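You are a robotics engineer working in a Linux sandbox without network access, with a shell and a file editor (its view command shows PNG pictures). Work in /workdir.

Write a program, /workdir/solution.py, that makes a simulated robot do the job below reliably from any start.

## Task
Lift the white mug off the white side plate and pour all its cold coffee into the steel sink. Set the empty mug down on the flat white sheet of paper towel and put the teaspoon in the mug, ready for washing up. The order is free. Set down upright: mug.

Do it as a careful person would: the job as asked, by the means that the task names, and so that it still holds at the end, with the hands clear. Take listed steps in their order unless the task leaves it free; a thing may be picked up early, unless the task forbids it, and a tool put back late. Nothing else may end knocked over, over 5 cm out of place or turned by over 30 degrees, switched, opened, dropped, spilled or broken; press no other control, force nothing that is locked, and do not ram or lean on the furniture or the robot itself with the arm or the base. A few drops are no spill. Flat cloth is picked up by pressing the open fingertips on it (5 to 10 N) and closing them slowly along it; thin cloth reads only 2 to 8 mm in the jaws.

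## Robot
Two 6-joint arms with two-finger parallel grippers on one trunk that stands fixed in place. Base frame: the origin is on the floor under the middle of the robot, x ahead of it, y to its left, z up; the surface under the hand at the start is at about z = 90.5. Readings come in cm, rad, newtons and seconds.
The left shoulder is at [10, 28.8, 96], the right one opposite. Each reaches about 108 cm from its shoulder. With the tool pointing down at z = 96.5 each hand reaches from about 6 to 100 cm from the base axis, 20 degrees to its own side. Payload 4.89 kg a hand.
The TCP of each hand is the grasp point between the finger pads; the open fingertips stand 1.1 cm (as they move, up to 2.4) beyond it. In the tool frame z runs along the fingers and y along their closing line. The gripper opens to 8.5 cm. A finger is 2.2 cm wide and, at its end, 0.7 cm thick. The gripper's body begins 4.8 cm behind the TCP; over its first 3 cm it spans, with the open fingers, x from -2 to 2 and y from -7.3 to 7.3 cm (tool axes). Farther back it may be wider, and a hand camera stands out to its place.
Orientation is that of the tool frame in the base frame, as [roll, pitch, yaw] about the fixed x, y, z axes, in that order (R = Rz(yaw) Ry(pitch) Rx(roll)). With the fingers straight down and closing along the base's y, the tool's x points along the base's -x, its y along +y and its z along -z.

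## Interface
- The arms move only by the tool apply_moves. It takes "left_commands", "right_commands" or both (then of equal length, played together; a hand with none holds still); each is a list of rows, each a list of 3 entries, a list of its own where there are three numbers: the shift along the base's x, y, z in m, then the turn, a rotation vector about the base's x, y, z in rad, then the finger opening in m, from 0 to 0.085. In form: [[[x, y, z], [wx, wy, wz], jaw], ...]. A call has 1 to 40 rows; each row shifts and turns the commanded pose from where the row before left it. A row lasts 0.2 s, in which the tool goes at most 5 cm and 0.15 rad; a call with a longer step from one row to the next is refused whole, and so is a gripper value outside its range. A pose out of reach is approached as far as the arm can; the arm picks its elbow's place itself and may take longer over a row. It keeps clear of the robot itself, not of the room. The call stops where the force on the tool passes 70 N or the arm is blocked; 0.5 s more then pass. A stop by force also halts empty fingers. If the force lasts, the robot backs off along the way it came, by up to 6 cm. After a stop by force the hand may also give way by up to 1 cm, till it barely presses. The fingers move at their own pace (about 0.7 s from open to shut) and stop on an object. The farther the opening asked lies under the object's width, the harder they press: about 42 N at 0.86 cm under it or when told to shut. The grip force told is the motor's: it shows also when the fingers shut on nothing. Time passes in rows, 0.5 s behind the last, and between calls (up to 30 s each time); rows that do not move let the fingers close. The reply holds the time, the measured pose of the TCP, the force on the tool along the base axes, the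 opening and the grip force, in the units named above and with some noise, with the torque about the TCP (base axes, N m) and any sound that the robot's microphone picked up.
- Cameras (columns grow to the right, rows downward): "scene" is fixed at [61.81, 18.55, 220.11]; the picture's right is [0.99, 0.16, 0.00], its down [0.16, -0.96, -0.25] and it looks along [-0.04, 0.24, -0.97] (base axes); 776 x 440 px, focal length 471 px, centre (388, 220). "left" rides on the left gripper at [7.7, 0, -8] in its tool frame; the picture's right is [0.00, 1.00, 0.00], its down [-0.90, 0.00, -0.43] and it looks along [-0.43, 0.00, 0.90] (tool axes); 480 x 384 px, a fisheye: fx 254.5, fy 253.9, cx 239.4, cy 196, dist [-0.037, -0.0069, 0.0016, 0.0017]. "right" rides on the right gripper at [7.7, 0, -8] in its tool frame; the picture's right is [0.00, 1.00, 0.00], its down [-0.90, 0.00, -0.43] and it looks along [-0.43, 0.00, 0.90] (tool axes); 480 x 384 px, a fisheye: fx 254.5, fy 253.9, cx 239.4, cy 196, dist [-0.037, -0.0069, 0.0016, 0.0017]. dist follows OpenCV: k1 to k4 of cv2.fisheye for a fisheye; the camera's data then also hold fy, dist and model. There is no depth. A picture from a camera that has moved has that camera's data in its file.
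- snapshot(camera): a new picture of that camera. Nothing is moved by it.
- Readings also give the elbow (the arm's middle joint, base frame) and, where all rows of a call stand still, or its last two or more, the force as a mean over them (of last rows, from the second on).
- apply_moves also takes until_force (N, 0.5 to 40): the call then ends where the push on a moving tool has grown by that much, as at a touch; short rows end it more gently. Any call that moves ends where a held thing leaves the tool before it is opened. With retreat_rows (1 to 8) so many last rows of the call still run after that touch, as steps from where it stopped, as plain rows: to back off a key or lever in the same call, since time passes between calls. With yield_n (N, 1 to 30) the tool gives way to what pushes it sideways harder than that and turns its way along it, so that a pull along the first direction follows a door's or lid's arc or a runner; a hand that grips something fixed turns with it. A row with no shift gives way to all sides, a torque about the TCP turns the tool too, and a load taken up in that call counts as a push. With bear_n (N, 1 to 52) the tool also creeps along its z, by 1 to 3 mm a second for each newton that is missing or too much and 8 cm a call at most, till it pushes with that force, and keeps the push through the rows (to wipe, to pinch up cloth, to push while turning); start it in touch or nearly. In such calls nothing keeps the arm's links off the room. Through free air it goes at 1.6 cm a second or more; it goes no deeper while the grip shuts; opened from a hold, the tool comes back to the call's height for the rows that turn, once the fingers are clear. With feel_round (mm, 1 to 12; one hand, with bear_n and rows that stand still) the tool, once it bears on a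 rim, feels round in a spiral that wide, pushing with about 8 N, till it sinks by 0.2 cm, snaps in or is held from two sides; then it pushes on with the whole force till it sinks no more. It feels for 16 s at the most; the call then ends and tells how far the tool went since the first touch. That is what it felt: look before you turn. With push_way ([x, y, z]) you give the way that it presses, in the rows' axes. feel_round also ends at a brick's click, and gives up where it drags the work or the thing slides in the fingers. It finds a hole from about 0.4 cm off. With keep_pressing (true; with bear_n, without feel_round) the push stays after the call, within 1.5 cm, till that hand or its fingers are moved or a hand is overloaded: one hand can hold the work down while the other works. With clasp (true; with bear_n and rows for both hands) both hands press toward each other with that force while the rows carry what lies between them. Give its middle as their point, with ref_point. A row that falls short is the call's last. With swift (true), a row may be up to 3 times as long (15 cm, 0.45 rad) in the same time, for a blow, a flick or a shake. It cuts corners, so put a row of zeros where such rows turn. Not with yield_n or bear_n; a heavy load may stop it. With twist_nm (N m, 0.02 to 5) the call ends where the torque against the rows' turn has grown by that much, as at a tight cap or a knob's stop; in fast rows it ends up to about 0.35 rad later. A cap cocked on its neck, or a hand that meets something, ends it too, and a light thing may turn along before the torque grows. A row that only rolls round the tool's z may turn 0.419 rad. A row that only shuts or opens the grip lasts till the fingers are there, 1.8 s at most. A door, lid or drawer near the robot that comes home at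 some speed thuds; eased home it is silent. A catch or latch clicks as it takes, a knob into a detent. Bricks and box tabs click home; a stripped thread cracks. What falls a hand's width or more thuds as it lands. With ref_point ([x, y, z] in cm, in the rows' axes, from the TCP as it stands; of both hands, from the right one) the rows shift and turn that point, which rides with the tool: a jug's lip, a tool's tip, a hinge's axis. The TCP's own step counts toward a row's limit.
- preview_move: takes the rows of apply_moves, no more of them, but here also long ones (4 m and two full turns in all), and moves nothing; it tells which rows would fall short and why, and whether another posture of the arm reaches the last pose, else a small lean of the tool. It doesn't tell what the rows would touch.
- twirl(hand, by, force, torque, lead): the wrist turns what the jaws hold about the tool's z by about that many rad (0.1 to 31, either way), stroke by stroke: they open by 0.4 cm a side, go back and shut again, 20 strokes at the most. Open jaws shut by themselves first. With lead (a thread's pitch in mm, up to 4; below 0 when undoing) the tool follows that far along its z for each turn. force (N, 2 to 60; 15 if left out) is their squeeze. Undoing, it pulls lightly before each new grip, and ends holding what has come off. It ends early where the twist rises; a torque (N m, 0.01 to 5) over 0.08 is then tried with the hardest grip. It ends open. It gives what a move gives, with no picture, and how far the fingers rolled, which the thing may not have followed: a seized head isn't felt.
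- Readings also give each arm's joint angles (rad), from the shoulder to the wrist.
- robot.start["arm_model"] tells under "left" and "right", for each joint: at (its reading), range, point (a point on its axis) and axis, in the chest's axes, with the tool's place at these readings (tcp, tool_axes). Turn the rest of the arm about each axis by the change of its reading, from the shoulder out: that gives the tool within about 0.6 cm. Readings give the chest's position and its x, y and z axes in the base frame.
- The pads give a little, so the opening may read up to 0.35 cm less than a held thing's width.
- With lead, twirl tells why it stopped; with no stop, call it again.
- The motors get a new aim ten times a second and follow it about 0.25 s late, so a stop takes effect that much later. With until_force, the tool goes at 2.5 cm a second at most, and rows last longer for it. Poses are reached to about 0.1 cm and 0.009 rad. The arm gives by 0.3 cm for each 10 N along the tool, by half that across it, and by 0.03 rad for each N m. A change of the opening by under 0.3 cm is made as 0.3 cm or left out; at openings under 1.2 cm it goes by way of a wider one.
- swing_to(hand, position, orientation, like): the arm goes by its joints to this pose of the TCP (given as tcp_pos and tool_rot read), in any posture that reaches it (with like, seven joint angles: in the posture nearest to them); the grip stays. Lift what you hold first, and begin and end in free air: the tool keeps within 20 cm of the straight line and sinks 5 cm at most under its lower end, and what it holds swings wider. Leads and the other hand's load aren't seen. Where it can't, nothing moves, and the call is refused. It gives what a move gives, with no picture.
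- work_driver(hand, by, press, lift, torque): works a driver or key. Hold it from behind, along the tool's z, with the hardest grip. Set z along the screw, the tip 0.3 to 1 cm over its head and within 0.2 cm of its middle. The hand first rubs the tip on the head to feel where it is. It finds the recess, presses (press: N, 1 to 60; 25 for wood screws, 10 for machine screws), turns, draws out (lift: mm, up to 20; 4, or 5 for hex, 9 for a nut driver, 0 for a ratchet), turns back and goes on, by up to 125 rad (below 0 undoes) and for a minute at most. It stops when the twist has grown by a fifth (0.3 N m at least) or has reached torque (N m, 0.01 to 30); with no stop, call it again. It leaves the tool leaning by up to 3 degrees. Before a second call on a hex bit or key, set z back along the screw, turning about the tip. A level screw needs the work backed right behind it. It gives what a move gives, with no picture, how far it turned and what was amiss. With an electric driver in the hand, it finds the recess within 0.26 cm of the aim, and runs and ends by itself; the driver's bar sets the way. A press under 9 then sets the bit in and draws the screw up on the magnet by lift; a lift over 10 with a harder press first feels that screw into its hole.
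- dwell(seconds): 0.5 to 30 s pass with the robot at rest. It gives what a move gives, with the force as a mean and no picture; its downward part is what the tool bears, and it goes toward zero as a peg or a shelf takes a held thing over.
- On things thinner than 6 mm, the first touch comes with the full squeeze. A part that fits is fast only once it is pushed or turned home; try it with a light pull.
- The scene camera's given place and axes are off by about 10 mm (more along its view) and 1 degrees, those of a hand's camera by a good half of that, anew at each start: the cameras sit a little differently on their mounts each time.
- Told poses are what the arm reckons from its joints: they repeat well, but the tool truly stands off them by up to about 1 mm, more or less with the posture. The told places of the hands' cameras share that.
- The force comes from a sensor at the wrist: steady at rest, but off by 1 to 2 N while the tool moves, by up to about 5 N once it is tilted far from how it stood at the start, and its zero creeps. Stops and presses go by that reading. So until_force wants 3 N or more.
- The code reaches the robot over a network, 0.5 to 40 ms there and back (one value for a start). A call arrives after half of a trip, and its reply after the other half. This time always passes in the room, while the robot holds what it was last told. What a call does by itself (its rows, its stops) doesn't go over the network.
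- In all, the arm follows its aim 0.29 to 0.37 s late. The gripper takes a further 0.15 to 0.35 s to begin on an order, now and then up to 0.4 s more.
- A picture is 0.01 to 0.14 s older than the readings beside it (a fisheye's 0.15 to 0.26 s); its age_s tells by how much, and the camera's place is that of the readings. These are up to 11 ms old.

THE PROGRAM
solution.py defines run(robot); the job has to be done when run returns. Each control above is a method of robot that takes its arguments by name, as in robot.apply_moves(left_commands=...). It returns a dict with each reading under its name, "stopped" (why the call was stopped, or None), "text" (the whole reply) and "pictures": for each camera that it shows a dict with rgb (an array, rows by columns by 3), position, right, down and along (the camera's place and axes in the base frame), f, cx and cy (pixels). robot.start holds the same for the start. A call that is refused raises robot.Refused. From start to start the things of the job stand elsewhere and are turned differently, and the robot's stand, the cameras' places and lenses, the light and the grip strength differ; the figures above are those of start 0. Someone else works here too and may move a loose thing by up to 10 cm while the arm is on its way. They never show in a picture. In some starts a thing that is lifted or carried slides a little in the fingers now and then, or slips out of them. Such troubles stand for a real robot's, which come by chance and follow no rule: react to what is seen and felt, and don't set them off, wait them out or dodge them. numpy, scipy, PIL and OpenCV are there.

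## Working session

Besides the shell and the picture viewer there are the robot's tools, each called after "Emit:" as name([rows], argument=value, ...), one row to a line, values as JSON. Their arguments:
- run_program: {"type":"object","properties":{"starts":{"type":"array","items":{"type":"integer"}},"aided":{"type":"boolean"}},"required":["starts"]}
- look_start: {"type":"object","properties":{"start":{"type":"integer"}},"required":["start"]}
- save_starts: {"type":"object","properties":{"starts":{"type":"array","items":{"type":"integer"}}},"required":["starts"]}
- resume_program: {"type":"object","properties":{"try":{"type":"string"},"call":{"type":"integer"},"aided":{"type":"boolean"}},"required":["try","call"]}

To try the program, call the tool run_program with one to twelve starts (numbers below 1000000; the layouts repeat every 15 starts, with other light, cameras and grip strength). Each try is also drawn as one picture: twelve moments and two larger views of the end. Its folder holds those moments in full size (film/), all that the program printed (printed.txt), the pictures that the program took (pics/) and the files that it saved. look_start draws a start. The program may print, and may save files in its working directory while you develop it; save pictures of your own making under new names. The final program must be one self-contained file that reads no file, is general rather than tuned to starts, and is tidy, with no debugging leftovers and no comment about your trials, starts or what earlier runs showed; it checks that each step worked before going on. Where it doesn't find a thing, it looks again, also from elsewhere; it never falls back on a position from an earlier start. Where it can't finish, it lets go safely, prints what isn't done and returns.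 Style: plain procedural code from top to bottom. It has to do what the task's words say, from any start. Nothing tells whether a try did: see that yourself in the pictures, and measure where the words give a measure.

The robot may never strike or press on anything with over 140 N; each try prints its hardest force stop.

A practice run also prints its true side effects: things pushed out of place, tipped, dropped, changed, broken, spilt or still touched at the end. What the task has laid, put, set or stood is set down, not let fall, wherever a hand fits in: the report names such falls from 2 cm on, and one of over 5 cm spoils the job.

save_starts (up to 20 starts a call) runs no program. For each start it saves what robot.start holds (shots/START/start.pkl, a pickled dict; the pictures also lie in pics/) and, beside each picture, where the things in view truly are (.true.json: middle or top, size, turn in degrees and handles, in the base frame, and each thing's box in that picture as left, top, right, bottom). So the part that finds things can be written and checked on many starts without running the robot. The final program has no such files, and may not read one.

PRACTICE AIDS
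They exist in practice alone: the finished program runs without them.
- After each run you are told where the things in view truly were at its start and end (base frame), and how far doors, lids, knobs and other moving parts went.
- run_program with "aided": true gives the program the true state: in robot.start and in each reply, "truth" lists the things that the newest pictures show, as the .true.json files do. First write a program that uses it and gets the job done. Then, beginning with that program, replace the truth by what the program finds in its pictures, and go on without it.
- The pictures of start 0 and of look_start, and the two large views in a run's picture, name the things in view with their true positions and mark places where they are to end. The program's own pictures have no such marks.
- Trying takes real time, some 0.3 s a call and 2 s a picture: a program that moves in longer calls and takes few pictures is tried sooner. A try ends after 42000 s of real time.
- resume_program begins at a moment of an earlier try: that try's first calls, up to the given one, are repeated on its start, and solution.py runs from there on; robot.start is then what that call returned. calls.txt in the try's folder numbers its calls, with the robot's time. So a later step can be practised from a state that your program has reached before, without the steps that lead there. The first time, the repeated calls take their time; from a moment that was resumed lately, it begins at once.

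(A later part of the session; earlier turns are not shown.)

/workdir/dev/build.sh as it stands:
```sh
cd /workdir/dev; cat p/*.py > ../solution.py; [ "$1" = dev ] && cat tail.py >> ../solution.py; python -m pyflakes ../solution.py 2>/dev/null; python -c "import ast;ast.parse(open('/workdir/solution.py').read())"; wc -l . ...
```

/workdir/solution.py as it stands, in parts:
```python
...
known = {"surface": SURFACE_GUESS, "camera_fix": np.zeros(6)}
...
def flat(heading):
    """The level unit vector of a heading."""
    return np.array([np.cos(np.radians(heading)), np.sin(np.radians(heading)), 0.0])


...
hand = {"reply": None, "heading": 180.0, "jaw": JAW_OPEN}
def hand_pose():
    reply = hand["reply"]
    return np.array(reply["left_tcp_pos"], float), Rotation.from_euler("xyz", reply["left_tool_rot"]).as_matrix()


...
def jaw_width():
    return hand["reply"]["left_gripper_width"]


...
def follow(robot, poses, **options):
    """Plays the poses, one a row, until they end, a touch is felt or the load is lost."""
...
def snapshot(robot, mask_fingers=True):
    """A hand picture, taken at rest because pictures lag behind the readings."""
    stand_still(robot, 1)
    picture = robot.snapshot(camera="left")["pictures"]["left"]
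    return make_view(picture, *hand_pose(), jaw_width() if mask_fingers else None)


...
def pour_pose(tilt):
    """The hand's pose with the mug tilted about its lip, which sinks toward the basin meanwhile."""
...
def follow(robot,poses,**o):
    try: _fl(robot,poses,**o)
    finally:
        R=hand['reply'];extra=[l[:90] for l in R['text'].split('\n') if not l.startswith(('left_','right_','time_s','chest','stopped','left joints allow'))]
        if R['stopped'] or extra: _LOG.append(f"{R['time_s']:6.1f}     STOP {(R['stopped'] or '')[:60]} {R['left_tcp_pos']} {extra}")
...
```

Emit:
run_program(starts=[16,17,18,19,20,21,22,23])

```text
start 16: the program ran to its end; ended at 40 s after 21 calls; force stops 0; side effects: none; picture: runs/012_start16/film.png
truly, at the start (base frame, cm): mug middle [85.7, 19.2, 96.4], turned -135.0 degrees; kitchen sink middle [45.3, 82.1, 70.8], turned -45.0 degrees; paper towel middle [70.7, 38.9, 90.5], its own corners [[68.8, 52.2, 90.5], [57.4, 37.0, 90.5], [72.6, 25.6, 90.5], [84.0, 40.8, 90.5]], 100% lying open; teaspoon middle [63.4, 27.9, 91.2], turned -34.0 degrees; copier copy key middle [41.0, -48.1, 110.2], slid to -0.0 (shut 0.0, open 0.2); copier scan key middle [37.8, -51.3, 110.2], slid to -0.0 (shut 0.0, open 0.2); copier clean key middle [40.2, -47.3, 107.0], slid to -0.0 (shut 0.0, open 0.2); copier stop key middle [37.0, -50.5, 107.0], slid to -0.0 (shut 0.0, open 0.2); copier lid middle [61.5, -56.5, 116.4], turned to -0.0 degrees (shut 0.0, open 43.0); copier ink door middle [30.9, -57.6, 100.9], turned to 0.0 degrees (shut 0.0, open 105.0); copier middle [57.2, -58.6, 101.9], turned -135.0 degrees; ink cartridge middle [35.7, -62.6, 100.3], turned -135.0 degrees; copier paper drawer middle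 [53.5, -54.9, 93.3], slid to 0.0 (shut 0.0, open 28.0); paper stack middle [56.6, -58.0, 92.9], turned -135.0 degrees; tumbler middle [79.2, 63.6, 96.3], turned -135.0 degrees
truly, at the end (base frame, cm): mug middle [85.7, 19.2, 96.4], turned -135.0 degrees; kitchen sink middle [45.3, 82.1, 70.8], turned -45.0 degrees; paper towel middle [70.7, 38.9, 90.5], its own corners [[68.8, 52.2, 90.5], [57.4, 37.0, 90.5], [72.6, 25.6, 90.5], [84.0, 40.8, 90.5]], 100% lying open; teaspoon middle [63.4, 27.9, 91.2], turned -34.0 degrees; copier copy key middle [41.0, -48.1, 110.2], slid to -0.0 (shut 0.0, open 0.2); copier scan key middle [37.8, -51.3, 110.2], slid to -0.0 (shut 0.0, open 0.2); copier clean key middle [40.2, -47.3, 107.0], slid to -0.0 (shut 0.0, open 0.2); copier stop key middle [37.0, -50.5, 107.0], slid to -0.0 (shut 0.0, open 0.2); copier lid middle [61.5, -56.5, 116.4], turned to -0.0 degrees (shut 0.0, open 43.0); copier ink door middle [30.9, -57.6, 100.9], turned to 0.0 degrees (shut 0.0, open 105.0); copier middle [57.2, -58.6, 101.9], turned -135.0 degrees; tumbler middle [79.2, 63.6, 96.3], turned -135.0 degrees; ink cartridge middle [35.7, -62.6, 100.3], turned -135.0 degrees; paper towel roll middle [92.1, 59.5, 105.7], turned -135.0 degrees; paper towel stand middle [92.1, 59.5, 108.8], turned -135.0 degrees; copier paper drawer middle [53.5, -54.9, 93.3], slid to 0.0 (shut 0.0, open 28.0)
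truly, parts that move: copier copy key slides from 0 (shut) to 2 (open) mm: -0 at the start, -0 to -0 on the way, -0 at the end; copier scan key slides from 0 (shut) to 2 (open) mm: -0 at the start, -0 to -0 on the way, -0 at the end; copier clean key slides from 0 (shut) to 2 (open) mm: -0 at the start, -0 to -0 on the way, -0 at the end; copier stop key slides from 0 (shut) to 2 (open) mm: -0 at the start, -0 to -0 on the way, -0 at the end; copier lid turns from 0 (shut) to 43 (open) degrees: -0 at the start, -0 to -0 on the way, -0 at the end; copier ink door turns from 0 (shut) to 105 (open) degrees: 0 at the start, 0 to 0 on the way, 0 at the end; copier paper drawer slides from 0 (shut) to 280 (open) mm: 0 at the start, 0 to 0 on the way, 0 at the end
Gave up, as the sink was not found. Not done: pouring the coffee out; setting the mug on the paper towel; putting the teaspoon in the mug
pictures 9 grips 0 spoon takes 0

start 17: the program ran to its end; ended at 112 s after 80 calls; force stops 0; side effects: mug tipped; mug was dropped, not set down; mug doesn't lie flat; picture: runs/012_start17/film.png
truly, at the start (base frame, cm): mug middle [82.1, 22.7, 96.4], turned -135.0 degrees; kitchen sink middle [41.8, 85.6, 70.8], turned -45.0 degrees; paper towel middle [67.2, 42.4, 90.5], its own corners [[65.3, 55.7, 90.5], [53.9, 40.6, 90.5], [69.0, 29.1, 90.5], [80.5, 44.3, 90.5]], 100% lying open; teaspoon middle [52.3, 42.6, 91.2], turned 21.0 degrees
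truly, at the end (base frame, cm): mug middle [26.3, 76.7, 78.4], turned -117.0 degrees; kitchen sink middle [41.8, 85.6, 70.8], turned -45.0 degrees; paper towel middle [67.2, 42.4, 90.5], its own corners [[65.3, 55.7, 90.5], [53.9, 40.6, 90.5], [69.0, 29.1, 90.5], [80.5, 44.3, 90.5]], 100% lying open; teaspoon middle [52.3, 42.6, 91.2], turned 21.0 degrees; tumbler middle [75.6, 67.2, 96.3], turned -135.0 degrees; dish soap middle [71.6, 87.9, 100.5], turned -45.0 degrees; paper towel roll middle [88.5, 63.1, 105.7], turned -135.0 degrees; paper towel stand middle [88.5, 63.1, 108.8], turned -135.0 degrees; kitchen sink faucet lever middle [50.3, 106.2, 110.3], turned to -0.0 degrees (shut 0.0, open 28.0)
truly, parts that move: pod coffee maker lid turns from 0 (shut) to 80 (open) degrees: -0 at the start, -0 to -0 on the way, -0 at the end; kitchen sink faucet lever turns from 0 (shut) to 28 (open) degrees: -0 at the start, -0 to -0 on the way, -0 at the end
Gave up, as no upright white mug was found. Not done: pouring the coffee out; setting the mug on the paper towel; putting the teaspoon in the mug
pictures 22 grips 1 spoon takes 0

start 18: the program ran to its end; ended at 114 s after 81 calls; force stops 0; side effects: mug tipped; mug was dropped, not set down; mug doesn't lie flat; picture: runs/012_start18/film.png
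truly, at the start (base frame, cm): mug middle [85.7, 19.2, 96.4], turned -135.0 degrees; kitchen sink middle [45.3, 82.1, 70.8], turned -45.0 degrees; paper towel middle [70.7, 38.9, 90.5], its own corners [[68.8, 52.2, 90.5], [57.4, 37.0, 90.5], [72.6, 25.6, 90.5], [84.0, 40.8, 90.5]], 100% lying open; teaspoon middle [56.4, 42.7, 91.2], turned 155.0 degrees; copier copy key middle [41.0, -48.1, 110.2], slid to -0.0 (shut 0.0, open 0.2); copier scan key middle [37.9, -51.3, 110.2], slid to -0.0 (shut 0.0, open 0.2); copier clean key middle [40.2, -47.3, 107.0], slid to -0.0 (shut 0.0, open 0.2); copier stop key middle [37.0, -50.5, 107.0], slid to -0.0 (shut 0.0, open 0.2); copier lid middle [61.5, -56.4, 116.4], turned to -0.0 degrees (shut 0.0, open 43.0); copier ink door middle [30.9, -57.6, 100.9], turned to 0.0 degrees (shut 0.0, open 105.0); copier middle [57.2, -58.6, 101.9], turned -135.0 degrees; ink cartridge middle [35.7, -62.6, 100.3], turned -135.0 degrees; copier paper drawer middle [53.5, -54.9, 93.3], slid to 0.0 (shut 0.0, open 28.0); paper stack middle [56.6, -58.0, 92.9], turned -135.0 degrees
truly, at the end (base frame, cm): mug middle [34.3, 91.7, 76.5], turned 58.0 degrees; kitchen sink middle [45.3, 82.1, 70.8], turned -45.0 degrees; paper towel middle [70.7, 38.9, 90.5], its own corners [[68.8, 52.2, 90.5], [57.4, 37.0, 90.5], [72.6, 25.6, 90.5], [84.0, 40.8, 90.5]], 100% lying open; teaspoon middle [56.4, 42.7, 91.2], turned 155.0 degrees; copier copy key middle [41.0, -48.1, 110.2], slid to -0.0 (shut 0.0, open 0.2); copier scan key middle [37.9, -51.3, 110.2], slid to -0.0 (shut 0.0, open 0.2); copier clean key middle [40.2, -47.3, 107.0], slid to -0.0 (shut 0.0, open 0.2); copier stop key middle [37.0, -50.5, 107.0], slid to -0.0 (shut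 0.0, open 0.2); copier lid middle [61.5, -56.4, 116.4], turned to -0.0 degrees (shut 0.0, open 43.0); tumbler middle [79.2, 63.7, 96.3], turned -135.0 degrees; copier ink door middle [30.9, -57.6, 100.9], turned to 0.0 degrees (shut 0.0, open 105.0); copier middle [57.2, -58.6, 101.9], turned -135.0 degrees; ink cartridge middle [35.7, -62.6, 100.3], turned -135.0 degrees; dish soap middle [75.1, 84.4, 100.5], turned -45.0 degrees; paper towel roll middle [92.1, 59.6, 105.7], turned -135.0 degrees; paper towel stand middle [92.1, 59.6, 108.8], turned -135.0 degrees
truly, parts that move: copier copy key slides from 0 (shut) to 2 (open) mm: -0 at the start, -0 to -0 on the way, -0 at the end; copier scan key slides from 0 (shut) to 2 (open) mm: -0 at the start, -0 to -0 on the way, -0 at the end; copier clean key slides from 0 (shut) to 2 (open) mm: -0 at the start, -0 to -0 on the way, -0 at the end; copier stop key slides from 0 (shut) to 2 (open) mm: -0 at the start, -0 to -0 on the way, -0 at the end; copier lid turns from 0 (shut) to 43 (open) degrees: -0 at the start, -0 to -0 on the way, -0 at the end; copier ink door turns from 0 (shut) to 105 (open) degrees: 0 at the start, 0 to 0 on the way, 0 at the end; copier paper drawer slides from 0 (shut) to 280 (open) mm: 0 at the start, 0 to 0 on the way, 0 at the end; kitchen sink faucet lever turns from 0 (shut) to 28 (open) degrees: -0 at the start, -0 to -0 on the way, -0 at the end
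Gave up, as no upright white mug was found. Not done: pouring the coffee out; setting the mug on the paper towel; putting the teaspoon in the mug
pictures 22 grips 1 spoon takes 0

start 19: the program ran to its end; ended at 191 s after 110 calls; force stops 0; side effects: none; picture: runs/012_start19/film.png
truly, at the start (base frame, cm): mug middle [89.2, 15.7, 96.4], turned -135.0 degrees; kitchen sink middle [48.9, 78.6, 70.8], turned -45.0 degrees; paper towel middle [74.2, 35.4, 90.5], its own corners [[72.4, 48.7, 90.5], [60.9, 33.5, 90.5], [76.1, 22.1, 90.5], [87.5, 37.2, 90.5]], 100% lying open; teaspoon middle [50.8, 32.1, 91.2], turned 152.0 degrees; copier copy key middle [44.6, -51.6, 110.2], slid to -0.0 (shut 0.0, open 0.2); copier scan key middle [41.4, -54.8, 110.2], slid to -0.0 (shut 0.0, open 0.2); copier clean key middle [43.8, -50.8, 107.0], slid to -0.0 (shut 0.0, open 0.2); copier stop key middle [40.6, -54.0, 107.0], slid to -0.0 (shut 0.0, open 0.2); copier lid middle [65.0, -60.0, 116.4], turned to -0.0 degrees (shut 0.0, open 43.0); copier ink door middle [34.4, -61.1, 100.9], turned to 0.0 degrees (shut 0.0, open 105.0); ink cartridge middle [39.3, -66.1, 100.3], turned -135.0 degrees; copier middle [60.7, -62.1, 101.9], turned -135.0 degrees; copier paper drawer middle [57.1, -58.5, 93.3], slid to 0.0 (shut 0.0, open 28.0); paper stack middle [60.1, -61.5, 92.9], turned -135.0 degrees
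truly, at the end (base frame, cm): mug middle [74.9, 33.6, 95.8], turned -70.0 degrees; kitchen sink middle [48.9, 78.6, 70.8], turned -45.0 degrees; paper towel middle [74.2, 35.4, 90.5], its own corners [[72.4, 48.7, 90.5], [60.9, 33.5, 90.5], [76.1, 22.1, 90.5], [87.5, 37.2, 90.5]], 100% lying open; teaspoon middle [76.3, 35.5, 97.7], turned -178.0 degrees; copier copy key middle [44.6, -51.6, 110.2], slid to -0.0 (shut 0.0, open 0.2); copier scan key middle [41.4, -54.8, 110.2], slid to -0.0 (shut 0.0, open 0.2); copier clean key middle [43.8, -50.8, 107.0], slid to -0.0 (shut 0.0, open 0.2); copier stop key middle [40.6, -54.0, 107.0], slid to -0.0 (shut 0.0, open 0.2); copier lid middle [65.0, -60.0, 116.4], turned to -0.0 degrees (shut 0.0, open 43.0); copier ink door middle [34.4, -61.1, 100.9], turned to 0.0 degrees (shut 0.0, open 105.0); ink cartridge middle [39.3, -66.1, 100.3], turned -135.0 degrees; copier middle [60.7, -62.1, 101.9], turned -135.0 degrees; paper towel roll middle [95.6, 56.0, 105.7], turned -135.0 degrees; copier paper drawer middle [57.1, -58.5, 93.3], slid to 0.0 (shut 0.0, open 28.0); side plate middle [90.5, 17.0, 91.5], turned -135.0 degrees; paper towel stand middle [95.6, 56.0, 108.8], turned -135.0 degrees
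truly, parts that move: copier copy key slides from 0 (shut) to 2 (open) mm: -0 at the start, -0 to -0 on the way, -0 at the end; copier scan key slides from 0 (shut) to 2 (open) mm: -0 at the start, -0 to -0 on the way, -0 at the end; copier clean key slides from 0 (shut) to 2 (open) mm: -0 at the start, -0 to -0 on the way, -0 at the end; copier stop key slides from 0 (shut) to 2 (open) mm: -0 at the start, -0 to -0 on the way, -0 at the end; copier lid turns from 0 (shut) to 43 (open) degrees: -0 at the start, -0 to -0 on the way, -0 at the end; copier ink door turns from 0 (shut) to 105 (open) degrees: 0 at the start, 0 to 0 on the way, 0 at the end; copier paper drawer slides from 0 (shut) to 280 (open) mm: 0 at the start, 0 to 0 on the way, 0 at the end; kitchen sink faucet lever turns from 0 (shut) to 28 (open) degrees: -0 at the start, -0 to -0 on the way, -0 at the end
Done: the mug stands empty on the paper towel, with the teaspoon in it.
pictures 26 grips 1 spoon takes 2

start 20: the program ran to its end; ended at 124 s after 89 calls; force stops 0; side effects: mug tipped; spilled 4 ml or g; mug was dropped, not set down; mug doesn't lie flat; something was spilt; picture: runs/012_start20/film.png
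truly, at the start (base frame, cm): mug middle [82.1, 22.7, 96.4], turned -135.0 degrees; kitchen sink middle [41.8, 85.6, 70.8], turned -45.0 degrees; paper towel middle [67.2, 42.4, 90.5], its own corners [[65.3, 55.7, 90.5], [53.9, 40.6, 90.5], [69.0, 29.1, 90.5], [80.5, 44.3, 90.5]], 100% lying open; teaspoon middle [52.7, 41.2, 91.2], turned 62.0 degrees; copier copy key middle [37.5, -44.6, 110.2], slid to -0.0 (shut 0.0, open 0.2); copier scan key middle [34.3, -47.7, 110.2], slid to -0.0 (shut 0.0, open 0.2); copier lid middle [58.0, -52.9, 116.4], turned to -0.0 degrees (shut 0.0, open 43.0); copier clean key middle [36.7, -43.7, 107.0], slid to -0.0 (shut 0.0, open 0.2); copier stop key middle [33.5, -46.9, 107.0], slid to -0.0 (shut 0.0, open 0.2); copier middle [53.6, -55.0, 101.9], turned -135.0 degrees; copier ink door middle [27.3, -54.1, 100.9], turned to 0.0 degrees (shut 0.0, open 105.0); ink cartridge middle [32.2, -59.0, 100.3], turned -135.0 degrees; copier paper drawer middle [50.0, -51.4, 93.3], slid to 0.0 (shut 0.0, open 28.0); paper stack middle [53.0, -54.4, 92.9], turned -135.0 degrees
truly, at the end (base frame, cm): mug middle [45.3, 64.7, 76.6], turned -3.0 degrees; kitchen sink middle [41.8, 85.6, 70.8], turned -45.0 degrees; paper towel middle [67.2, 42.4, 90.5], its own corners [[65.3, 55.7, 90.5], [53.9, 40.6, 90.5], [69.0, 29.1, 90.5], [80.5, 44.3, 90.5]], 100% lying open; teaspoon middle [52.7, 41.2, 91.2], turned 62.0 degrees; copier copy key middle [37.5, -44.6, 110.2], slid to -0.0 (shut 0.0, open 0.2); copier scan key middle [34.3, -47.7, 110.2], slid to -0.0 (shut 0.0, open 0.2); copier lid middle [58.0, -52.9, 116.4], turned to -0.0 degrees (shut 0.0, open 43.0); copier clean key middle [36.7, -43.7, 107.0], slid to -0.0 (shut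 0.0, open 0.2); copier stop key middle [33.5, -46.9, 107.0], slid to -0.0 (shut 0.0, open 0.2); copier middle [53.6, -55.0, 101.9], turned -135.0 degrees; copier ink door middle [27.3, -54.1, 100.9], turned to 0.0 degrees (shut 0.0, open 105.0); ink cartridge middle [32.2, -59.0, 100.3], turned -135.0 degrees
truly, parts that move: copier copy key slides from 0 (shut) to 2 (open) mm: -0 at the start, -0 to -0 on the way, -0 at the end; copier scan key slides from 0 (shut) to 2 (open) mm: -0 at the start, -0 to -0 on the way, -0 at the end; copier lid turns from 0 (shut) to 43 (open) degrees: -0 at the start, -0 to -0 on the way, -0 at the end; copier clean key slides from 0 (shut) to 2 (open) mm: -0 at the start, -0 to -0 on the way, -0 at the end; copier stop key slides from 0 (shut) to 2 (open) mm: -0 at the start, -0 to -0 on the way, -0 at the end; copier ink door turns from 0 (shut) to 105 (open) degrees: 0 at the start, 0 to 0 on the way, 0 at the end; copier paper drawer slides from 0 (shut) to 280 (open) mm: 0 at the start, 0 to 0 on the way, 0 at the end; kitchen sink faucet lever turns from 0 (shut) to 28 (open) degrees: -0 at the start, -0 to -0 on the way, -0 at the end
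Gave up, as no upright white mug was found. Not done: pouring the coffee out; setting the mug on the paper towel; putting the teaspoon in the mug
pictures 25 grips 1 spoon takes 0

start 21: the program ran to its end; ended at 276 s after 179 calls; force stops 0; side effects: none; picture: runs/012_start21/film.png
truly, at the start (base frame, cm): mug middle [85.7, 19.2, 96.4], turned -135.0 degrees; kitchen sink middle [45.3, 82.1, 70.8], turned -45.0 degrees; paper towel middle [70.7, 38.9, 90.5], its own corners [[68.8, 52.2, 90.5], [57.4, 37.0, 90.5], [72.6, 25.6, 90.5], [84.0, 40.8, 90.5]], 100% lying open; teaspoon middle [49.8, 41.0, 91.2], turned 136.0 degrees; copier copy key middle [41.0, -48.1, 110.2], slid to -0.0 (shut 0.0, open 0.2); copier scan key middle [37.9, -51.3, 110.2], slid to -0.0 (shut 0.0, open 0.2); copier clean key middle [40.2, -47.3, 107.0], slid to -0.0 (shut 0.0, open 0.2); copier stop key middle [37.0, -50.5, 107.0], slid to -0.0 (shut 0.0, open 0.2); copier lid middle [61.5, -56.4, 116.4], turned to -0.0 degrees (shut 0.0, open 43.0); copier ink door middle [30.9, -57.6, 100.9], turned to 0.0 degrees (shut 0.0, open 105.0); copier middle [57.2, -58.6, 101.9], turned -135.0 degrees; ink cartridge middle [35.7, -62.6, 100.3], turned -135.0 degrees; copier paper drawer middle [53.5, -54.9, 93.3], slid to 0.0 (shut 0.0, open 28.0); paper stack middle [56.6, -58.0, 92.9], turned -135.0 degrees
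truly, at the end (base frame, cm): mug middle [71.2, 37.4, 95.8], turned -69.0 degrees; kitchen sink middle [45.3, 82.1, 70.8], turned -45.0 degrees; paper towel middle [70.7, 38.9, 90.5], its own corners [[68.8, 52.2, 90.5], [57.4, 37.0, 90.5], [72.6, 25.6, 90.5], [84.0, 40.8, 90.5]], 100% lying open; teaspoon middle [71.8, 39.3, 97.5], turned 157.0 degrees; copier copy key middle [41.0, -48.1, 110.2], slid to -0.0 (shut 0.0, open 0.2); copier scan key middle [37.9, -51.3, 110.2], slid to -0.0 (shut 0.0, open 0.2); copier clean key middle [40.2, -47.3, 107.0], slid to -0.0 (shut 0.0, open 0.2); copier stop key middle [37.0, -50.5, 107.0], slid to -0.0 (shut 0.0, open 0.2); copier lid middle [61.5, -56.4, 116.4], turned to -0.0 degrees (shut 0.0, open 43.0); copier ink door middle [30.9, -57.6, 100.9], turned to 0.0 degrees (shut 0.0, open 105.0); copier middle [57.2, -58.6, 101.9], turned -135.0 degrees; ink cartridge middle [35.7, -62.6, 100.3], turned -135.0 degrees; copier paper drawer middle [53.5, -54.9, 93.3], slid to 0.0 (shut 0.0, open 28.0); tumbler middle [79.2, 63.7, 96.3], turned -135.0 degrees; dish soap middle [75.1, 84.4, 100.5], turned -45.0 degrees; paper towel roll middle [92.1, 59.6, 105.7], turned -135.0 degrees
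truly, parts that move: copier copy key slides from 0 (shut) to 2 (open) mm: -0 at the start, -0 to -0 on the way, -0 at the end; copier scan key slides from 0 (shut) to 2 (open) mm: -0 at the start, -0 to -0 on the way, -0 at the end; copier clean key slides from 0 (shut) to 2 (open) mm: -0 at the start, -0 to -0 on the way, -0 at the end; copier stop key slides from 0 (shut) to 2 (open) mm: -0 at the start, -0 to -0 on the way, -0 at the end; copier lid turns from 0 (shut) to 43 (open) degrees: -0 at the start, -0 to -0 on the way, -0 at the end; copier ink door turns from 0 (shut) to 105 (open) degrees: 0 at the start, 0 to 0 on the way, 0 at the end; copier paper drawer slides from 0 (shut) to 280 (open) mm: 0 at the start, 0 to 0 on the way, 0 at the end; kitchen sink faucet lever turns from 0 (shut) to 28 (open) degrees: -0 at the start, -0 to -0 on the way, -0 at the end
Gave up, as the teaspoon was not found. Not done: putting the teaspoon in the mug
pictures 43 grips 1 spoon takes 4

start 22: the program ran to its end; ended at 178 s after 97 calls; force stops 0; side effects: none; picture: runs/012_start22/film.png
truly, at the start (base frame, cm): mug middle [85.7, 19.2, 96.4], turned -135.0 degrees; kitchen sink middle [45.3, 82.1, 70.8], turned -45.0 degrees; paper towel middle [70.7, 38.9, 90.5], its own corners [[68.8, 52.2, 90.5], [57.4, 37.0, 90.5], [72.6, 25.6, 90.5], [84.0, 40.8, 90.5]], 100% lying open; teaspoon middle [67.2, 17.8, 91.2], turned 153.0 degrees; tumbler middle [79.2, 63.6, 96.3], turned -135.0 degrees
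truly, at the end (base frame, cm): mug middle [71.2, 37.2, 95.8], turned -69.0 degrees; kitchen sink middle [45.3, 82.1, 70.8], turned -45.0 degrees; paper towel middle [70.7, 38.9, 90.5], its own corners [[68.8, 52.2, 90.5], [57.4, 37.0, 90.5], [72.6, 25.6, 90.5], [84.0, 40.8, 90.5]], 100% lying open; teaspoon middle [72.2, 39.0, 97.6], turned -179.0 degrees; paper towel roll middle [92.1, 59.5, 105.7], turned -135.0 degrees; side plate middle [87.0, 20.5, 91.5], turned -135.0 degrees; paper towel stand middle [92.1, 59.5, 108.8], turned -135.0 degrees; mug middle [98.9, 39.7, 95.8], turned -45.0 degrees; tumbler middle [79.2, 63.6, 96.3], turned -135.0 degrees; sweetener box middle [108.9, 31.1, 94.0], turned -105.0 degrees
truly, parts that move: kitchen sink faucet lever turns from 0 (shut) to 28 (open) degrees: -0 at the start, -0 to -0 on the way, -0 at the end
Done: the mug stands empty on the paper towel, with the teaspoon in it.
pictures 25 grips 1 spoon takes 1

start 23: the program ran to its end; ended at 170 s after 89 calls; force stops 0; side effects: none; picture: runs/012_start23/film.png
truly, at the start (base frame, cm): mug middle [85.7, 19.2, 96.4], turned -135.0 degrees; kitchen sink middle [45.3, 82.1, 70.8], turned -45.0 degrees; paper towel middle [70.7, 38.9, 90.5], its own corners [[68.8, 52.2, 90.5], [57.4, 37.0, 90.5], [72.6, 25.6, 90.5], [84.0, 40.8, 90.5]], 100% lying open; teaspoon middle [55.4, 42.7, 91.2], turned -55.0 degrees; copier copy key middle [41.0, -48.1, 110.2], slid to -0.0 (shut 0.0, open 0.2); copier scan key middle [37.9, -51.3, 110.2], slid to -0.0 (shut 0.0, open 0.2); copier clean key middle [40.2, -47.3, 107.0], slid to -0.0 (shut 0.0, open 0.2); copier stop key middle [37.0, -50.5, 107.0], slid to -0.0 (shut 0.0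, open 0.2); copier lid middle [61.5, -56.4, 116.4], turned to -0.0 degrees (shut 0.0, open 43.0); copier ink door middle [30.9, -57.6, 100.9], turned to 0.0 degrees (shut 0.0, open 105.0); copier middle [57.2, -58.6, 101.9], turned -135.0 degrees; ink cartridge middle [35.7, -62.6, 100.3], turned -135.0 degrees; copier paper drawer middle [53.5, -54.9, 93.3], slid to 0.0 (shut 0.0, open 28.0); paper stack middle [56.6, -58.0, 92.9], turned -135.0 degrees
truly, at the end (base frame, cm): mug middle [71.2, 37.4, 95.8], turned -69.0 degrees; kitchen sink middle [45.3, 82.1, 70.8], turned -45.0 degrees; paper towel middle [70.7, 38.9, 90.5], its own corners [[68.8, 52.2, 90.5], [57.4, 37.0, 90.5], [72.6, 25.6, 90.5], [84.0, 40.8, 90.5]], 100% lying open; teaspoon middle [72.1, 39.2, 97.6], turned 180.0 degrees; copier copy key middle [41.0, -48.1, 110.2], slid to -0.0 (shut 0.0, open 0.2); copier scan key middle [37.9, -51.3, 110.2], slid to -0.0 (shut 0.0, open 0.2); copier clean key middle [40.2, -47.3, 107.0], slid to -0.0 (shut 0.0, open 0.2); copier stop key middle [37.0, -50.5, 107.0], slid to -0.0 (shut 0.0, open 0.2); copier lid middle [61.5, -56.4, 116.4], turned to -0.0 degrees (shut 0.0, open 43.0); copier ink door middle [30.9, -57.6, 100.9], turned to 0.0 degrees (shut 0.0, open 105.0); copier middle [57.2, -58.6, 101.9], turned -135.0 degrees; ink cartridge middle [35.7, -62.6, 100.3], turned -135.0 degrees; copier paper drawer middle [53.5, -54.9, 93.3], slid to 0.0 (shut 0.0, open 28.0); paper towel roll middle [92.1, 59.6, 105.7], turned -135.0 degrees; paper towel stand middle [92.1, 59.6, 108.8], turned -135.0 degrees; side plate middle [87.0, 20.5, 91.5], turned -135.0 degrees
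truly, parts that move: copier copy key slides from 0 (shut) to 2 (open) mm: -0 at the start, -0 to -0 on the way, -0 at the end; copier scan key slides from 0 (shut) to 2 (open) mm: -0 at the start, -0 to -0 on the way, -0 at the end; copier clean key slides from 0 (shut) to 2 (open) mm: -0 at the start, -0 to -0 on the way, -0 at the end; copier stop key slides from 0 (shut) to 2 (open) mm: -0 at the start, -0 to -0 on the way, -0 at the end; copier lid turns from 0 (shut) to 43 (open) degrees: -0 at the start, -0 to -0 on the way, -0 at the end; copier ink door turns from 0 (shut) to 105 (open) degrees: 0 at the start, 0 to 0 on the way, 0 at the end; copier paper drawer slides from 0 (shut) to 280 (open) mm: 0 at the start, 0 to 0 on the way, 0 at the end; kitchen sink faucet lever turns from 0 (shut) to 28 (open) degrees: -0 at the start, -0 to -0 on the way, -0 at the end
Done: the mug stands empty on the paper towel, with the teaspoon in it.
pictures 22 grips 1 spoon takes 1
```

```bash
cd /workdir; for s in 17 18 20; do echo == $s; grep -A40 "grip_mug" runs/012_start$s/log.txt | cut -c1-170 | head -24; done; echo; cat runs/012_start16/log.txt
```

```text
== 17
  47.0 p10 grip_mug -> True   tcp [83.25, 24.01, 99.05] w 7.71 F [-2.3, -0.7, 2.1]
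  49.4 p11   find_disc -> ([83.38 24.10 97.04] 0.95)
  49.4 p11  mug_sits_well -> True   tcp [83.27, 23.96, 100.84] w 7.71 F [-2.0, 0.6, -2.4]
  52.1 p12   find_disc -> ([83.39 24.12 99.35] 0.97)
  52.1 p12  mug_sits_well -> True   tcp [83.24, 24.02, 103.11] w 7.71 F [-1.8, -0.1, -2.7]
  52.1 p12 lift_mug -> True   tcp [83.24, 24.02, 103.11] w 7.71 F [-1.8, -0.1, -2.7]
  57.7 p13   find_disc -> ([67.31 42.52 99.30] 0.82)
  57.7 p13  mug_sits_well -> True   tcp [67.29, 42.31, 103.07] w 7.71 F [-1.2, -0.1, -2.4]
  65.0 p14   find_disc -> ([43.81 72.88 99.28] 0.90)
  65.0 p14  mug_sits_well -> True   tcp [43.91, 72.69, 103.09] w 7.71 F [-0.2, -1.4, -3.2]
  72.4     STOP stopped in row 35 (left hand): the held thing left the tool; [43.46, 72.91, 95.68] ['heard: thud']
  81.0 p14 pour_out -> None
  81.0 p14 place_on_towel -> [67.86 42.04 90.48]
  83.1 p14  set_jaw -> None   tcp [43.91, 72.65, 103.1] w 8.47 F [0.0, 0.4, 0.2]
  86.6 p14 lower_mug -> None
  91.1 p15  find_mug -> (0.37 [47.17 32.49 101.28])
  94.2 p16  find_mug -> (0.26 [52.70 56.02 101.28])
  98.4 p17  find_mug -> (0.39 [60.18 19.03 101.28])
  99.3     STOP  [73.81, 21.17, 111.41] ['left hand out of reach, approached as far as the arm can: row 1 (row 1: joint 3 at its end']
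 100.1 p18  find_mug -> (0.49 [87.30 37.91 101.28])
 101.2     STOP  [74.07, 21.67, 111.31] ['left hand out of reach, approached as far as the arm can: row 2 (row 2: joint 3 at its end']
 102.0 p19  find_mug -> (0.47 [87.00 38.21 101.28])
 107.4 p20  find_mug -> (0.38 [34.46 44.74 101.28])
 110.5 p21  find_mug -> (0.35 [46.14 61.22 101.28])
== 18
  46.4 p10 grip_mug -> True   tcp [86.82, 20.46, 99.1] w 7.75 F [0.9, -0.4, -0.5]
  48.8 p11   find_disc -> ([86.99 20.46 97.05] 1.00)
  48.8 p11  mug_sits_well -> True   tcp [86.77, 20.43, 100.82] w 7.75 F [1.4, 0.4, -5.8]
  51.3 p12   find_disc -> ([87.02 20.51 99.25] 1.00)
  51.3 p12  mug_sits_well -> True   tcp [86.83, 20.49, 103.02] w 7.75 F [0.9, 0.1, -5.8]
  51.3 p12 lift_mug -> True   tcp [86.83, 20.49, 103.02] w 7.75 F [0.9, 0.1, -5.8]
  56.9 p13   find_disc -> ([70.81 38.89 98.82] 1.00)
  56.9 p13  mug_sits_well -> True   tcp [70.72, 38.66, 103.06] w 7.72 F [-0.5, -1.2, -4.5]
  64.2 p14   find_disc -> ([47.76 68.62 98.73] 1.00)
  64.2 p14  mug_sits_well -> True   tcp [47.89, 68.47, 103.01] w 7.72 F [-1.8, -2.1, -4.0]
  74.5     STOP stopped in row 6 (left hand): the held thing left the tool;  [46.66, 69.36, 96.49] ['heard: thud']
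  83.1 p14 pour_out -> None
  83.1 p14 place_on_towel -> [74.71 38.88 90.43]
  85.4 p14  set_jaw -> None   tcp [47.93, 68.37, 103.06] w 8.48 F [-2.3, -1.8, -0.1]
  88.8 p14 lower_mug -> None
  93.2 p15  find_mug -> (0.43 [50.63 28.46 101.23])
  96.3 p16  find_mug -> (0.25 [58.25 51.09 101.23])
  98.6     STOP  [76.45, 29.84, 111.34] ['left hand out of reach, approached as far as the arm can: row 7 (row 7: joint 3 at its end']
  99.4 p17  find_mug -> (0.30 [59.58 23.41 101.23])
 100.3     STOP  [76.56, 29.93, 111.32] ['left hand out of reach, approached as far as the arm can: row 1 (row 1: joint 3 at its end']
 101.1 p18  find_mug -> (0.20 [87.16 47.53 101.23])
 105.7 p19  find_mug -> (0.52 [37.62 41.47 101.23])
 108.2 p20  find_mug -> (0.43 [32.67 35.02 101.23])
 112.1 p21  find_mug -> (0.33 [58.15 68.15 101.23])
== 20
  44.8 p9  grip_mug -> True   tcp [83.31, 23.91, 99.07] w 7.7 F [0.0, 1.1, 1.4]
  47.1 p10   find_disc -> ([83.40 23.92 96.95] 1.00)
  47.1 p10  mug_sits_well -> True   tcp [83.28, 23.91, 100.83] w 7.7 F [0.7, 1.0, -3.1]
  49.5 p11   find_disc -> ([83.43 23.95 99.07] 1.00)
  49.5 p11  mug_sits_well -> True   tcp [83.26, 23.87, 102.95] w 7.7 F [0.5, 0.6, -2.8]
  49.5 p11 lift_mug -> True   tcp [83.26, 23.87, 102.95] w 7.7 F [0.5, 0.6, -2.8]
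  55.1 p12   find_disc -> ([67.27 42.29 99.09] 1.00)
  55.1 p12  mug_sits_well -> True   tcp [67.28, 42.18, 102.96] w 7.7 F [-1.8, 0.9, -4.4]
  62.5 p13   find_disc -> ([43.55 72.38 99.09] 0.98)
  62.5 p13  mug_sits_well -> True   tcp [43.7, 72.23, 102.93] w 7.7 F [-2.5, 1.1, -6.4]
  71.2     STOP stopped in row 40 (left hand): the held thing left the tool; [42.85, 72.92, 96.18] ['heard: thud']
  79.9 p13 pour_out -> None
  79.9 p13 place_on_towel -> [67.15 42.33 90.38]
  82.1 p13  set_jaw -> None   tcp [43.76, 72.33, 102.9] w 8.53 F [-2.8, 1.3, -3.0]
  85.6 p13 lower_mug -> None
  90.1 p14  find_mug -> (0.51 [47.21 31.79 101.18])
  92.6 p15  find_mug -> (0.52 [41.06 26.99 101.18])
  95.0 p16  find_mug -> (0.51 [35.66 21.89 101.18])
  99.5 p17  find_mug -> (0.35 [56.41 56.75 101.18])
 103.5 p18  find_mug -> (0.49 [59.95 18.52 101.18])
 106.1 p19  find_mug -> (0.50 [51.70 15.67 101.18])
 108.4 p20  find_mug -> (0.51 [44.95 13.27 101.18])
 111.4     STOP  [75.76, 26.77, 111.21] ['left hand out of reach, approached as far as the arm can: row 11 (row 11: joint 3 at its e']
 112.2 p21  find_mug -> (0.37 [87.44 40.32 101.18])

   0.0 p1  find_towel -> (0.78 [72.15 38.50 90.50] 58.00)
   0.0 p1  find_towel -> (0.43 [72.77 37.37 90.50] 77.00)
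   5.2 p2  find_towel -> (0.91 [71.45 38.40 90.50] 53.00)
  10.3 p3  find_towel -> (0.97 [70.75 38.30 90.50] 53.00)
  16.2 p4  find_towel -> (0.97 [70.25 39.30 90.50] 53.00)
  16.2 p4  calibrate -> ([70.68 38.96 90.61] 53.21 0.96)
  16.2 p4  find_sink -> (0.13 [50.88 81.39 90.41] 45.00)
  23.6 p5  find_sink -> (0.16 [45.22 81.39 90.41] 135.00)
  28.4 p6  find_sink -> (0.14 [45.22 81.39 90.41] 135.00)
  34.7 p7  find_sink -> (0.14 [45.22 81.39 90.41] 135.00)
```

```bash
cd /workdir; ls runs/012_start17 runs/012_start17/film; grep -n "pour" -A22 dev/aided.py | sed -n 1,70p; sed -n 38,56p runs/012_start17/calls.txt | cut -c1-260
```

```text
runs/012_start17:
calls.txt
film
film.png
log.txt
pics
printed.txt
solution.py
views.pkl

runs/012_start17/film:
00_0s.png
01_16s.png
02_23s.png
03_37s.png
04_44s.png
05_57s.png
06_64s.png
07_81s.png
08_87s.png
09_98s.png
10_107s.png
11_112s.png
38 57.7 s apply_moves
39 57.7 s snapshot
40 64.2 s apply_moves
41 65.0 s apply_moves
42 65.0 s snapshot
43 72.4 s apply_moves
44 75.4 s dwell
45 81.0 s apply_moves
46 81.1 s preview_move
47 83.1 s apply_moves
48 85.5 s apply_moves
49 86.6 s apply_moves
50 86.6 s preview_move
51 86.6 s preview_move
52 90.2 s apply_moves
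53 91.1 s apply_moves
54 91.1 s snapshot
55 91.2 s preview_move
56 93.4 s apply_moves
```

View /workdir/runs/012_start17/film.png

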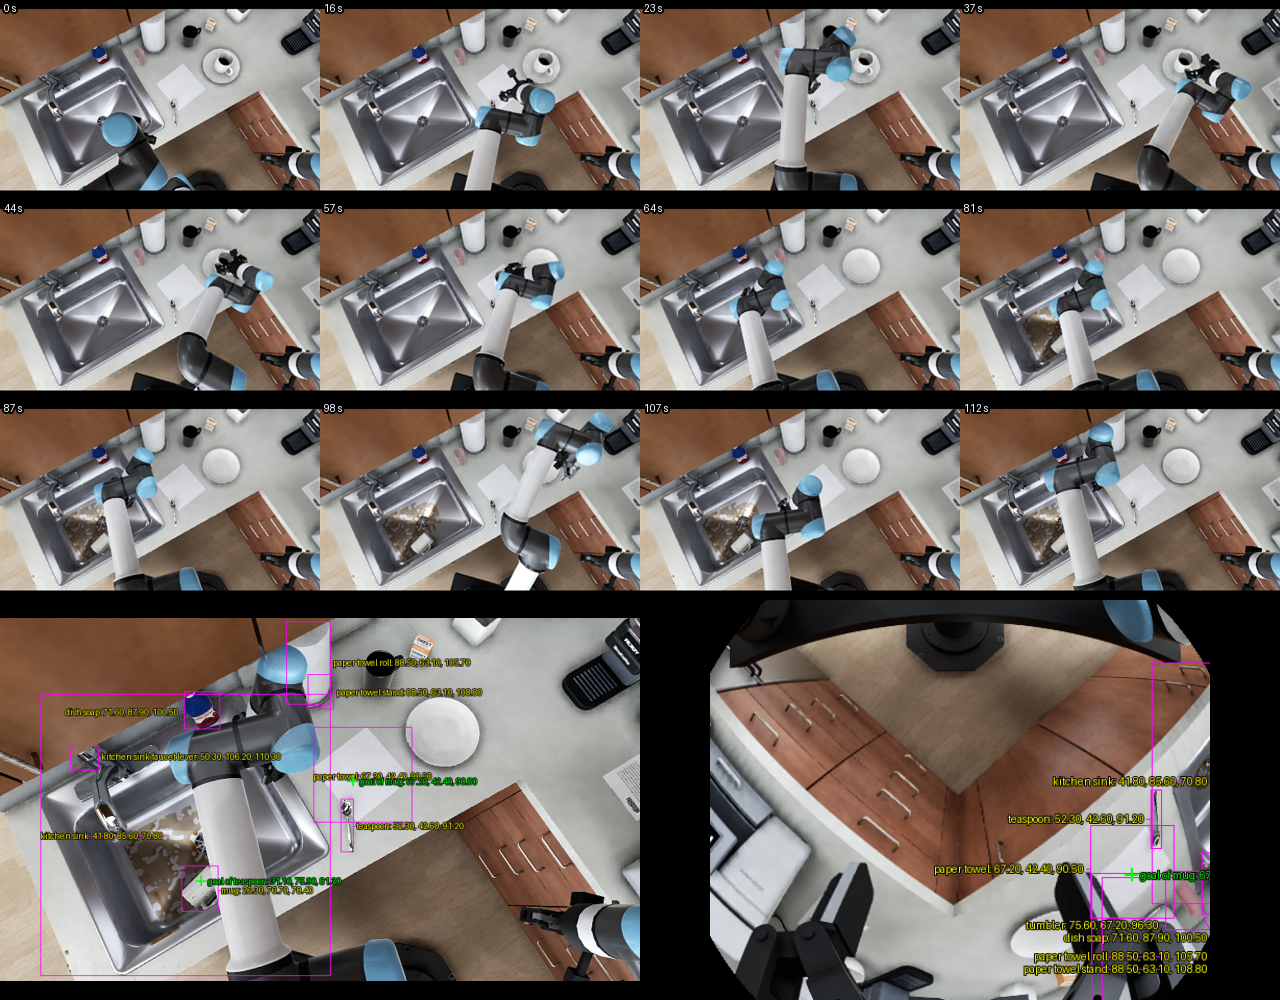

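```bash
cd /workdir; grep -n -i "lip\|tilt" dev/aided.py | cut -c1-220; sed -n 1,200p dev/aided.py | grep -n "jaw\|grip" | cut -c1-200 | head -30
```

```text
55:        t=S['truth'][S['held']];P,R=pose();S['log'].append(f"   inhand {tag} {(R.T@(t['centre']-P)).round(1)} tilt {t['tilt']} yaw-h {(t['yaw']-angles()[0])%360:.0f} w {S['r']['left_gripper_width']}")
99:    lip=sk+U*7-V*2.5;H=147;loc=tool(0,45).T@np.array([4.08,0,2.52])
100:    def at(t): return lip+UP*(13.9-11.9*min(1,t/70))-tool(H,45+t)@loc,H,45+t
102:    follow(robot,[at(t) for t in np.linspace(0,75,36)[1:]],'tilt');snap(robot,'tilt75')
103:    follow(robot,[at(t) for t in np.linspace(75,120,31)[1:]],'tilt');note(robot.dwell(seconds=2),'dw');snap(robot,'tilt120')
114:    c,y=spoon();h=float(np.clip(y%360,18,350));tilt=60
118:        R=tool(h,tilt);g=c-flat(y)*2.6-R@[-1.1,0,2.36]
119:        move(robot,np.r_[g[:2],107],h,tilt,jaw=3,tag='over');snap(robot,'sp1')
120:        move(robot,g+UP*3.5,h,tilt,v=8,until_force=10,tag='near');snap(robot,'sp2')
129:    m,_=mug();P=tilt+70;H=180
27:    if tag or r['stopped'] or extra: S['log'].append(' '.join(map(str,[tag,r['time_s'],r['left_tcp_pos'],'F',r['left_contact_force'],'w',r['left_gripper_width'],r['left_grasp_force'],np.degrees(r['
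33:        Q=tool(h,t);rows.append([((P-p)/100).tolist(),Rot.from_matrix(Q@R.T).as_rotvec().tolist(),S['jaw']/100]);p,R=P,Q
40:def move(robot,P,h=None,t=None,jaw=None,v=18,w=33,tag='',**kw):
42:    if jaw is not None: S['jaw']=jaw
47:def grip(robot,jaw,tag='grip'):
48:    S['jaw']=jaw
49:    return note(robot.apply_moves(left_commands=[[[0,0,0],[0,0,0],jaw/100]]*3),tag)
51:    note(robot.apply_moves(left_commands=[[[0,0,0],[0,0,0],S['jaw']/100]]))
53:    p=dict(r['pictures'][c]);p.update(tag=tag,tcp=pose(),truth=dict(S['truth']),width=S['r']['left_gripper_width'],time=S['r']['time_s']);S['pics'].append(p)
55:        t=S['truth'][S['held']];P,R=pose();S['log'].append(f"   inhand {tag} {(R.T@(t['centre']-P)).round(1)} tilt {t['tilt']} yaw-h {(t['yaw']-angles()[0])%360:.0f} w {S['r']['left_gripper_width']
61:    S.update(truth={},jaw=8.5,h=180,held=None,pics=[],log=[]);note(robot.start,'start')
79:        move(robot,g+UP*12,h,90,jaw=3);snap(robot,'rl1');move(robot,g+UP*3.5,v=8);snap(robot,'rl2')
81:        move(robot,pose()[0]+UP*.15,tag='off');grip(robot,0);S['held']='teaspoon';snap(robot,'rl3')
84:        move(robot,t-UP*2.2,v=4);move(robot,t-UP*3.5,v=1,until_force=3,tag='lay');grip(robot,3);S['held']=None
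85:        move(robot,t+UP*10,v=8,jaw=3);grip(robot,8.5);snap(robot,'rl6')
95:    grip(robot,0);S['held']='mug';snap(robot,'held0')
110:    move(robot,tw+UP*7+V*1.5,v=1.5,until_force=4,tag='down');grip(robot,8.5);S['held']=None;snap(robot,'down')
119:        move(robot,np.r_[g[:2],107],h,tilt,jaw=3,tag='over');snap(robot,'sp1')
123:        move(robot,pose()[0]+UP*.15,tag='off');grip(robot,0);S['held']='teaspoon';snap(robot,'sp4')
125:        if r['left_gripper_width']>.2: break
136:    grip(robot,2);S['held']=None;snap(robot,'ins3')
138:    move(robot,pose()[0]+UP*5,jaw=8.5)
```

```bash
cd /workdir; cp solution.py dev/sol_v1.py; cat dev/p/[a-p]_*.py > solution.py; cat >> solution.py <<'E'

def run(robot):
    known.update(surface=90.48, basin=np.array([41.8,85.6,90.48])-2.8*flat(45), along=flat(135), back=flat(45))
    hand.update(reply=robot.start, heading=147.0, jaw=0)
    hand['reply']=robot.dwell(seconds=0.5)
    def show(tag):
        R=hand['reply'];P,A=hand_pose()
        r=robot.snapshot(camera='left')
        T=r.get('truth') or []
        m=[t for t in T if t.get('name')=='mug']
        print(tag,R['time_s'],R['left_tcp_pos'],'w',R['left_gripper_width'],R['left_grasp_force'],'F',R['left_contact_force'],'T',R['left_torque'],(R['stopped'] or '')[:40],[((A.T@(np.array(t['centre'])-P)).round(1).tolist(),t.get('tilt')) for t in m if 'centre' in t][:1] if m else list(T[0].keys()) if T else '')
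    show('s')
    for t in range(10,121,10):
        follow(robot,[pour_pose(k) for k in np.linspace(t-8,t,5)])
        show(t)
        if jaw_width()<7: break
E
```

```text
(no output)
```

Emit:
resume_program(try="runs/012_start17", call=42, aided=true)

```text
start 17: the program ran to its end; ended at 77 s after 16 calls; force stops 0; side effects: mug tipped; spilled 7 ml or g; mug was dropped, not set down; mug doesn't lie flat; something was spilt; picture: runs/013_start17/film.png
truly, at the start (base frame, cm): mug middle [82.1, 22.7, 96.4], turned -135.0 degrees; kitchen sink middle [41.8, 85.6, 70.8], turned -45.0 degrees; paper towel middle [67.2, 42.4, 90.5], its own corners [[65.3, 55.7, 90.5], [53.9, 40.6, 90.5], [69.0, 29.1, 90.5], [80.5, 44.3, 90.5]], 100% lying open; teaspoon middle [52.3, 42.6, 91.2], turned 21.0 degrees
truly, at the end (base frame, cm): mug middle [30.1, 83.5, 79.4], turned 26.0 degrees; kitchen sink middle [41.8, 85.6, 70.8], turned -45.0 degrees; paper towel middle [67.2, 42.4, 90.5], its own corners [[65.3, 55.7, 90.5], [53.9, 40.6, 90.5], [69.0, 29.1, 90.5], [80.5, 44.3, 90.5]], 100% lying open; teaspoon middle [52.3, 42.6, 91.2], turned 21.0 degrees; dish soap middle [71.6, 87.9, 100.5], turned -45.0 degrees; tumbler middle [75.6, 67.2, 96.3], turned -135.0 degrees; kitchen sink faucet lever middle [50.3, 106.2, 110.3], turned to -0.0 degrees (shut 0.0, open 28.0)
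truly, parts that move: dispenser spigot lever turns from 0 (shut) to 50 (open) degrees: 0 at the start, 0 to 0 on the way, 0 at the end; pod coffee maker lid turns from 0 (shut) to 80 (open) degrees: -0 at the start, -0 to -0 on the way, -0 at the end; kitchen sink faucet lever turns from 0 (shut) to 28 (open) degrees: -0 at the start, -0 to -0 on the way, -0 at the end
s 66.1 [43.89, 72.7, 103.09] w 7.71 24.0 F [-0.5, -1.0, -3.6] T [0.05, -0.06, -0.07]  [([-3.1, 0.0, 0.7], 0)]
10 67.7 [44.77, 72.51, 101.99] w 7.71 23.9 F [0.0, -0.1, -3.2] T [-0.03, -0.01, 0.03]  [([-3.1, 0.0, 0.8], 10)]
20 69.3 [45.06, 72.39, 100.81] w 7.71 23.8 F [-0.6, 0.0, -4.1] T [0.03, -0.01, 0.0]  [([-3.0, -0.0, 0.7], 20)]
30 71.0 [45.12, 72.36, 99.85] w 7.71 23.4 F [-0.1, 0.2, -4.1] T [0.01, 0.08, 0.02]  [([-3.0, 0.0, 0.7], 30)]
40 72.7 [44.99, 72.31, 98.77] w 7.71 23.9 F [0.2, 0.4, -4.0] T [0.01, 0.12, 0.02]  [([-3.1, 0.1, 0.7], 40)]
50 74.4 [44.85, 72.49, 97.74] w 7.71 23.5 F [-0.3, -0.1, -3.2] T [0.08, 0.08, 0.01]  [([-3.0, 0.0, 0.7], 50)]
60 76.0 [44.65, 72.69, 96.66] w 7.71 23.4 F [0.0, -0.1, -3.1] T [0.13, 0.12, 0.02]  [([-3.0, 0.0, 0.8], 60)]
70 77.5 [44.21, 72.88, 95.44] w 3.65 1.7 F [-0.7, 0.1, 1.2] T [0.05, -0.04, 0.03] stopped in row 5 (left hand): the held t [([22.6, 1.0, 7.1], 88)]
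```

```bash
cd /workdir; for d in runs/006_start0 runs/007_start* runs/008_start*; do echo -n "$d "; grep -m1 "^grip" $d/log.txt | sed 's/.* w //' | cut -c1-10; done
python - <<'E'
s=open('/workdir/solution.py').read()
i=s.index("    show('s')")
s=s[:i]+'''    follow(robot,[pour_pose(k) for k in np.linspace(2,58,29)])
    show(58)
    for t in range(60,100,2):
        follow(robot,[pour_pose(t)])
        show(t)
        if jaw_width()<7: break
'''
open('/workdir/solution.py','w').write(s)
E
```

```text
runs/006_start0 7.72 41.9 
runs/007_start2 7.73 28.7 
runs/007_start4 7.73 43.4 
runs/007_start8 7.71 39.9 
runs/007_start9 7.71 33.5 
runs/008_start1 7.72 27.8 
runs/008_start10 0.7 32.8 [
runs/008_start11 7.73 27.0 
runs/008_start12 7.73 31.4 
runs/008_start13 7.71 36.1 
runs/008_start14 7.72 29.6 
runs/008_start3 0.73 42.9 
runs/008_start5 7.71 28.6 
runs/008_start6 7.72 31.1 
runs/008_start7 7.72 31.0 
```

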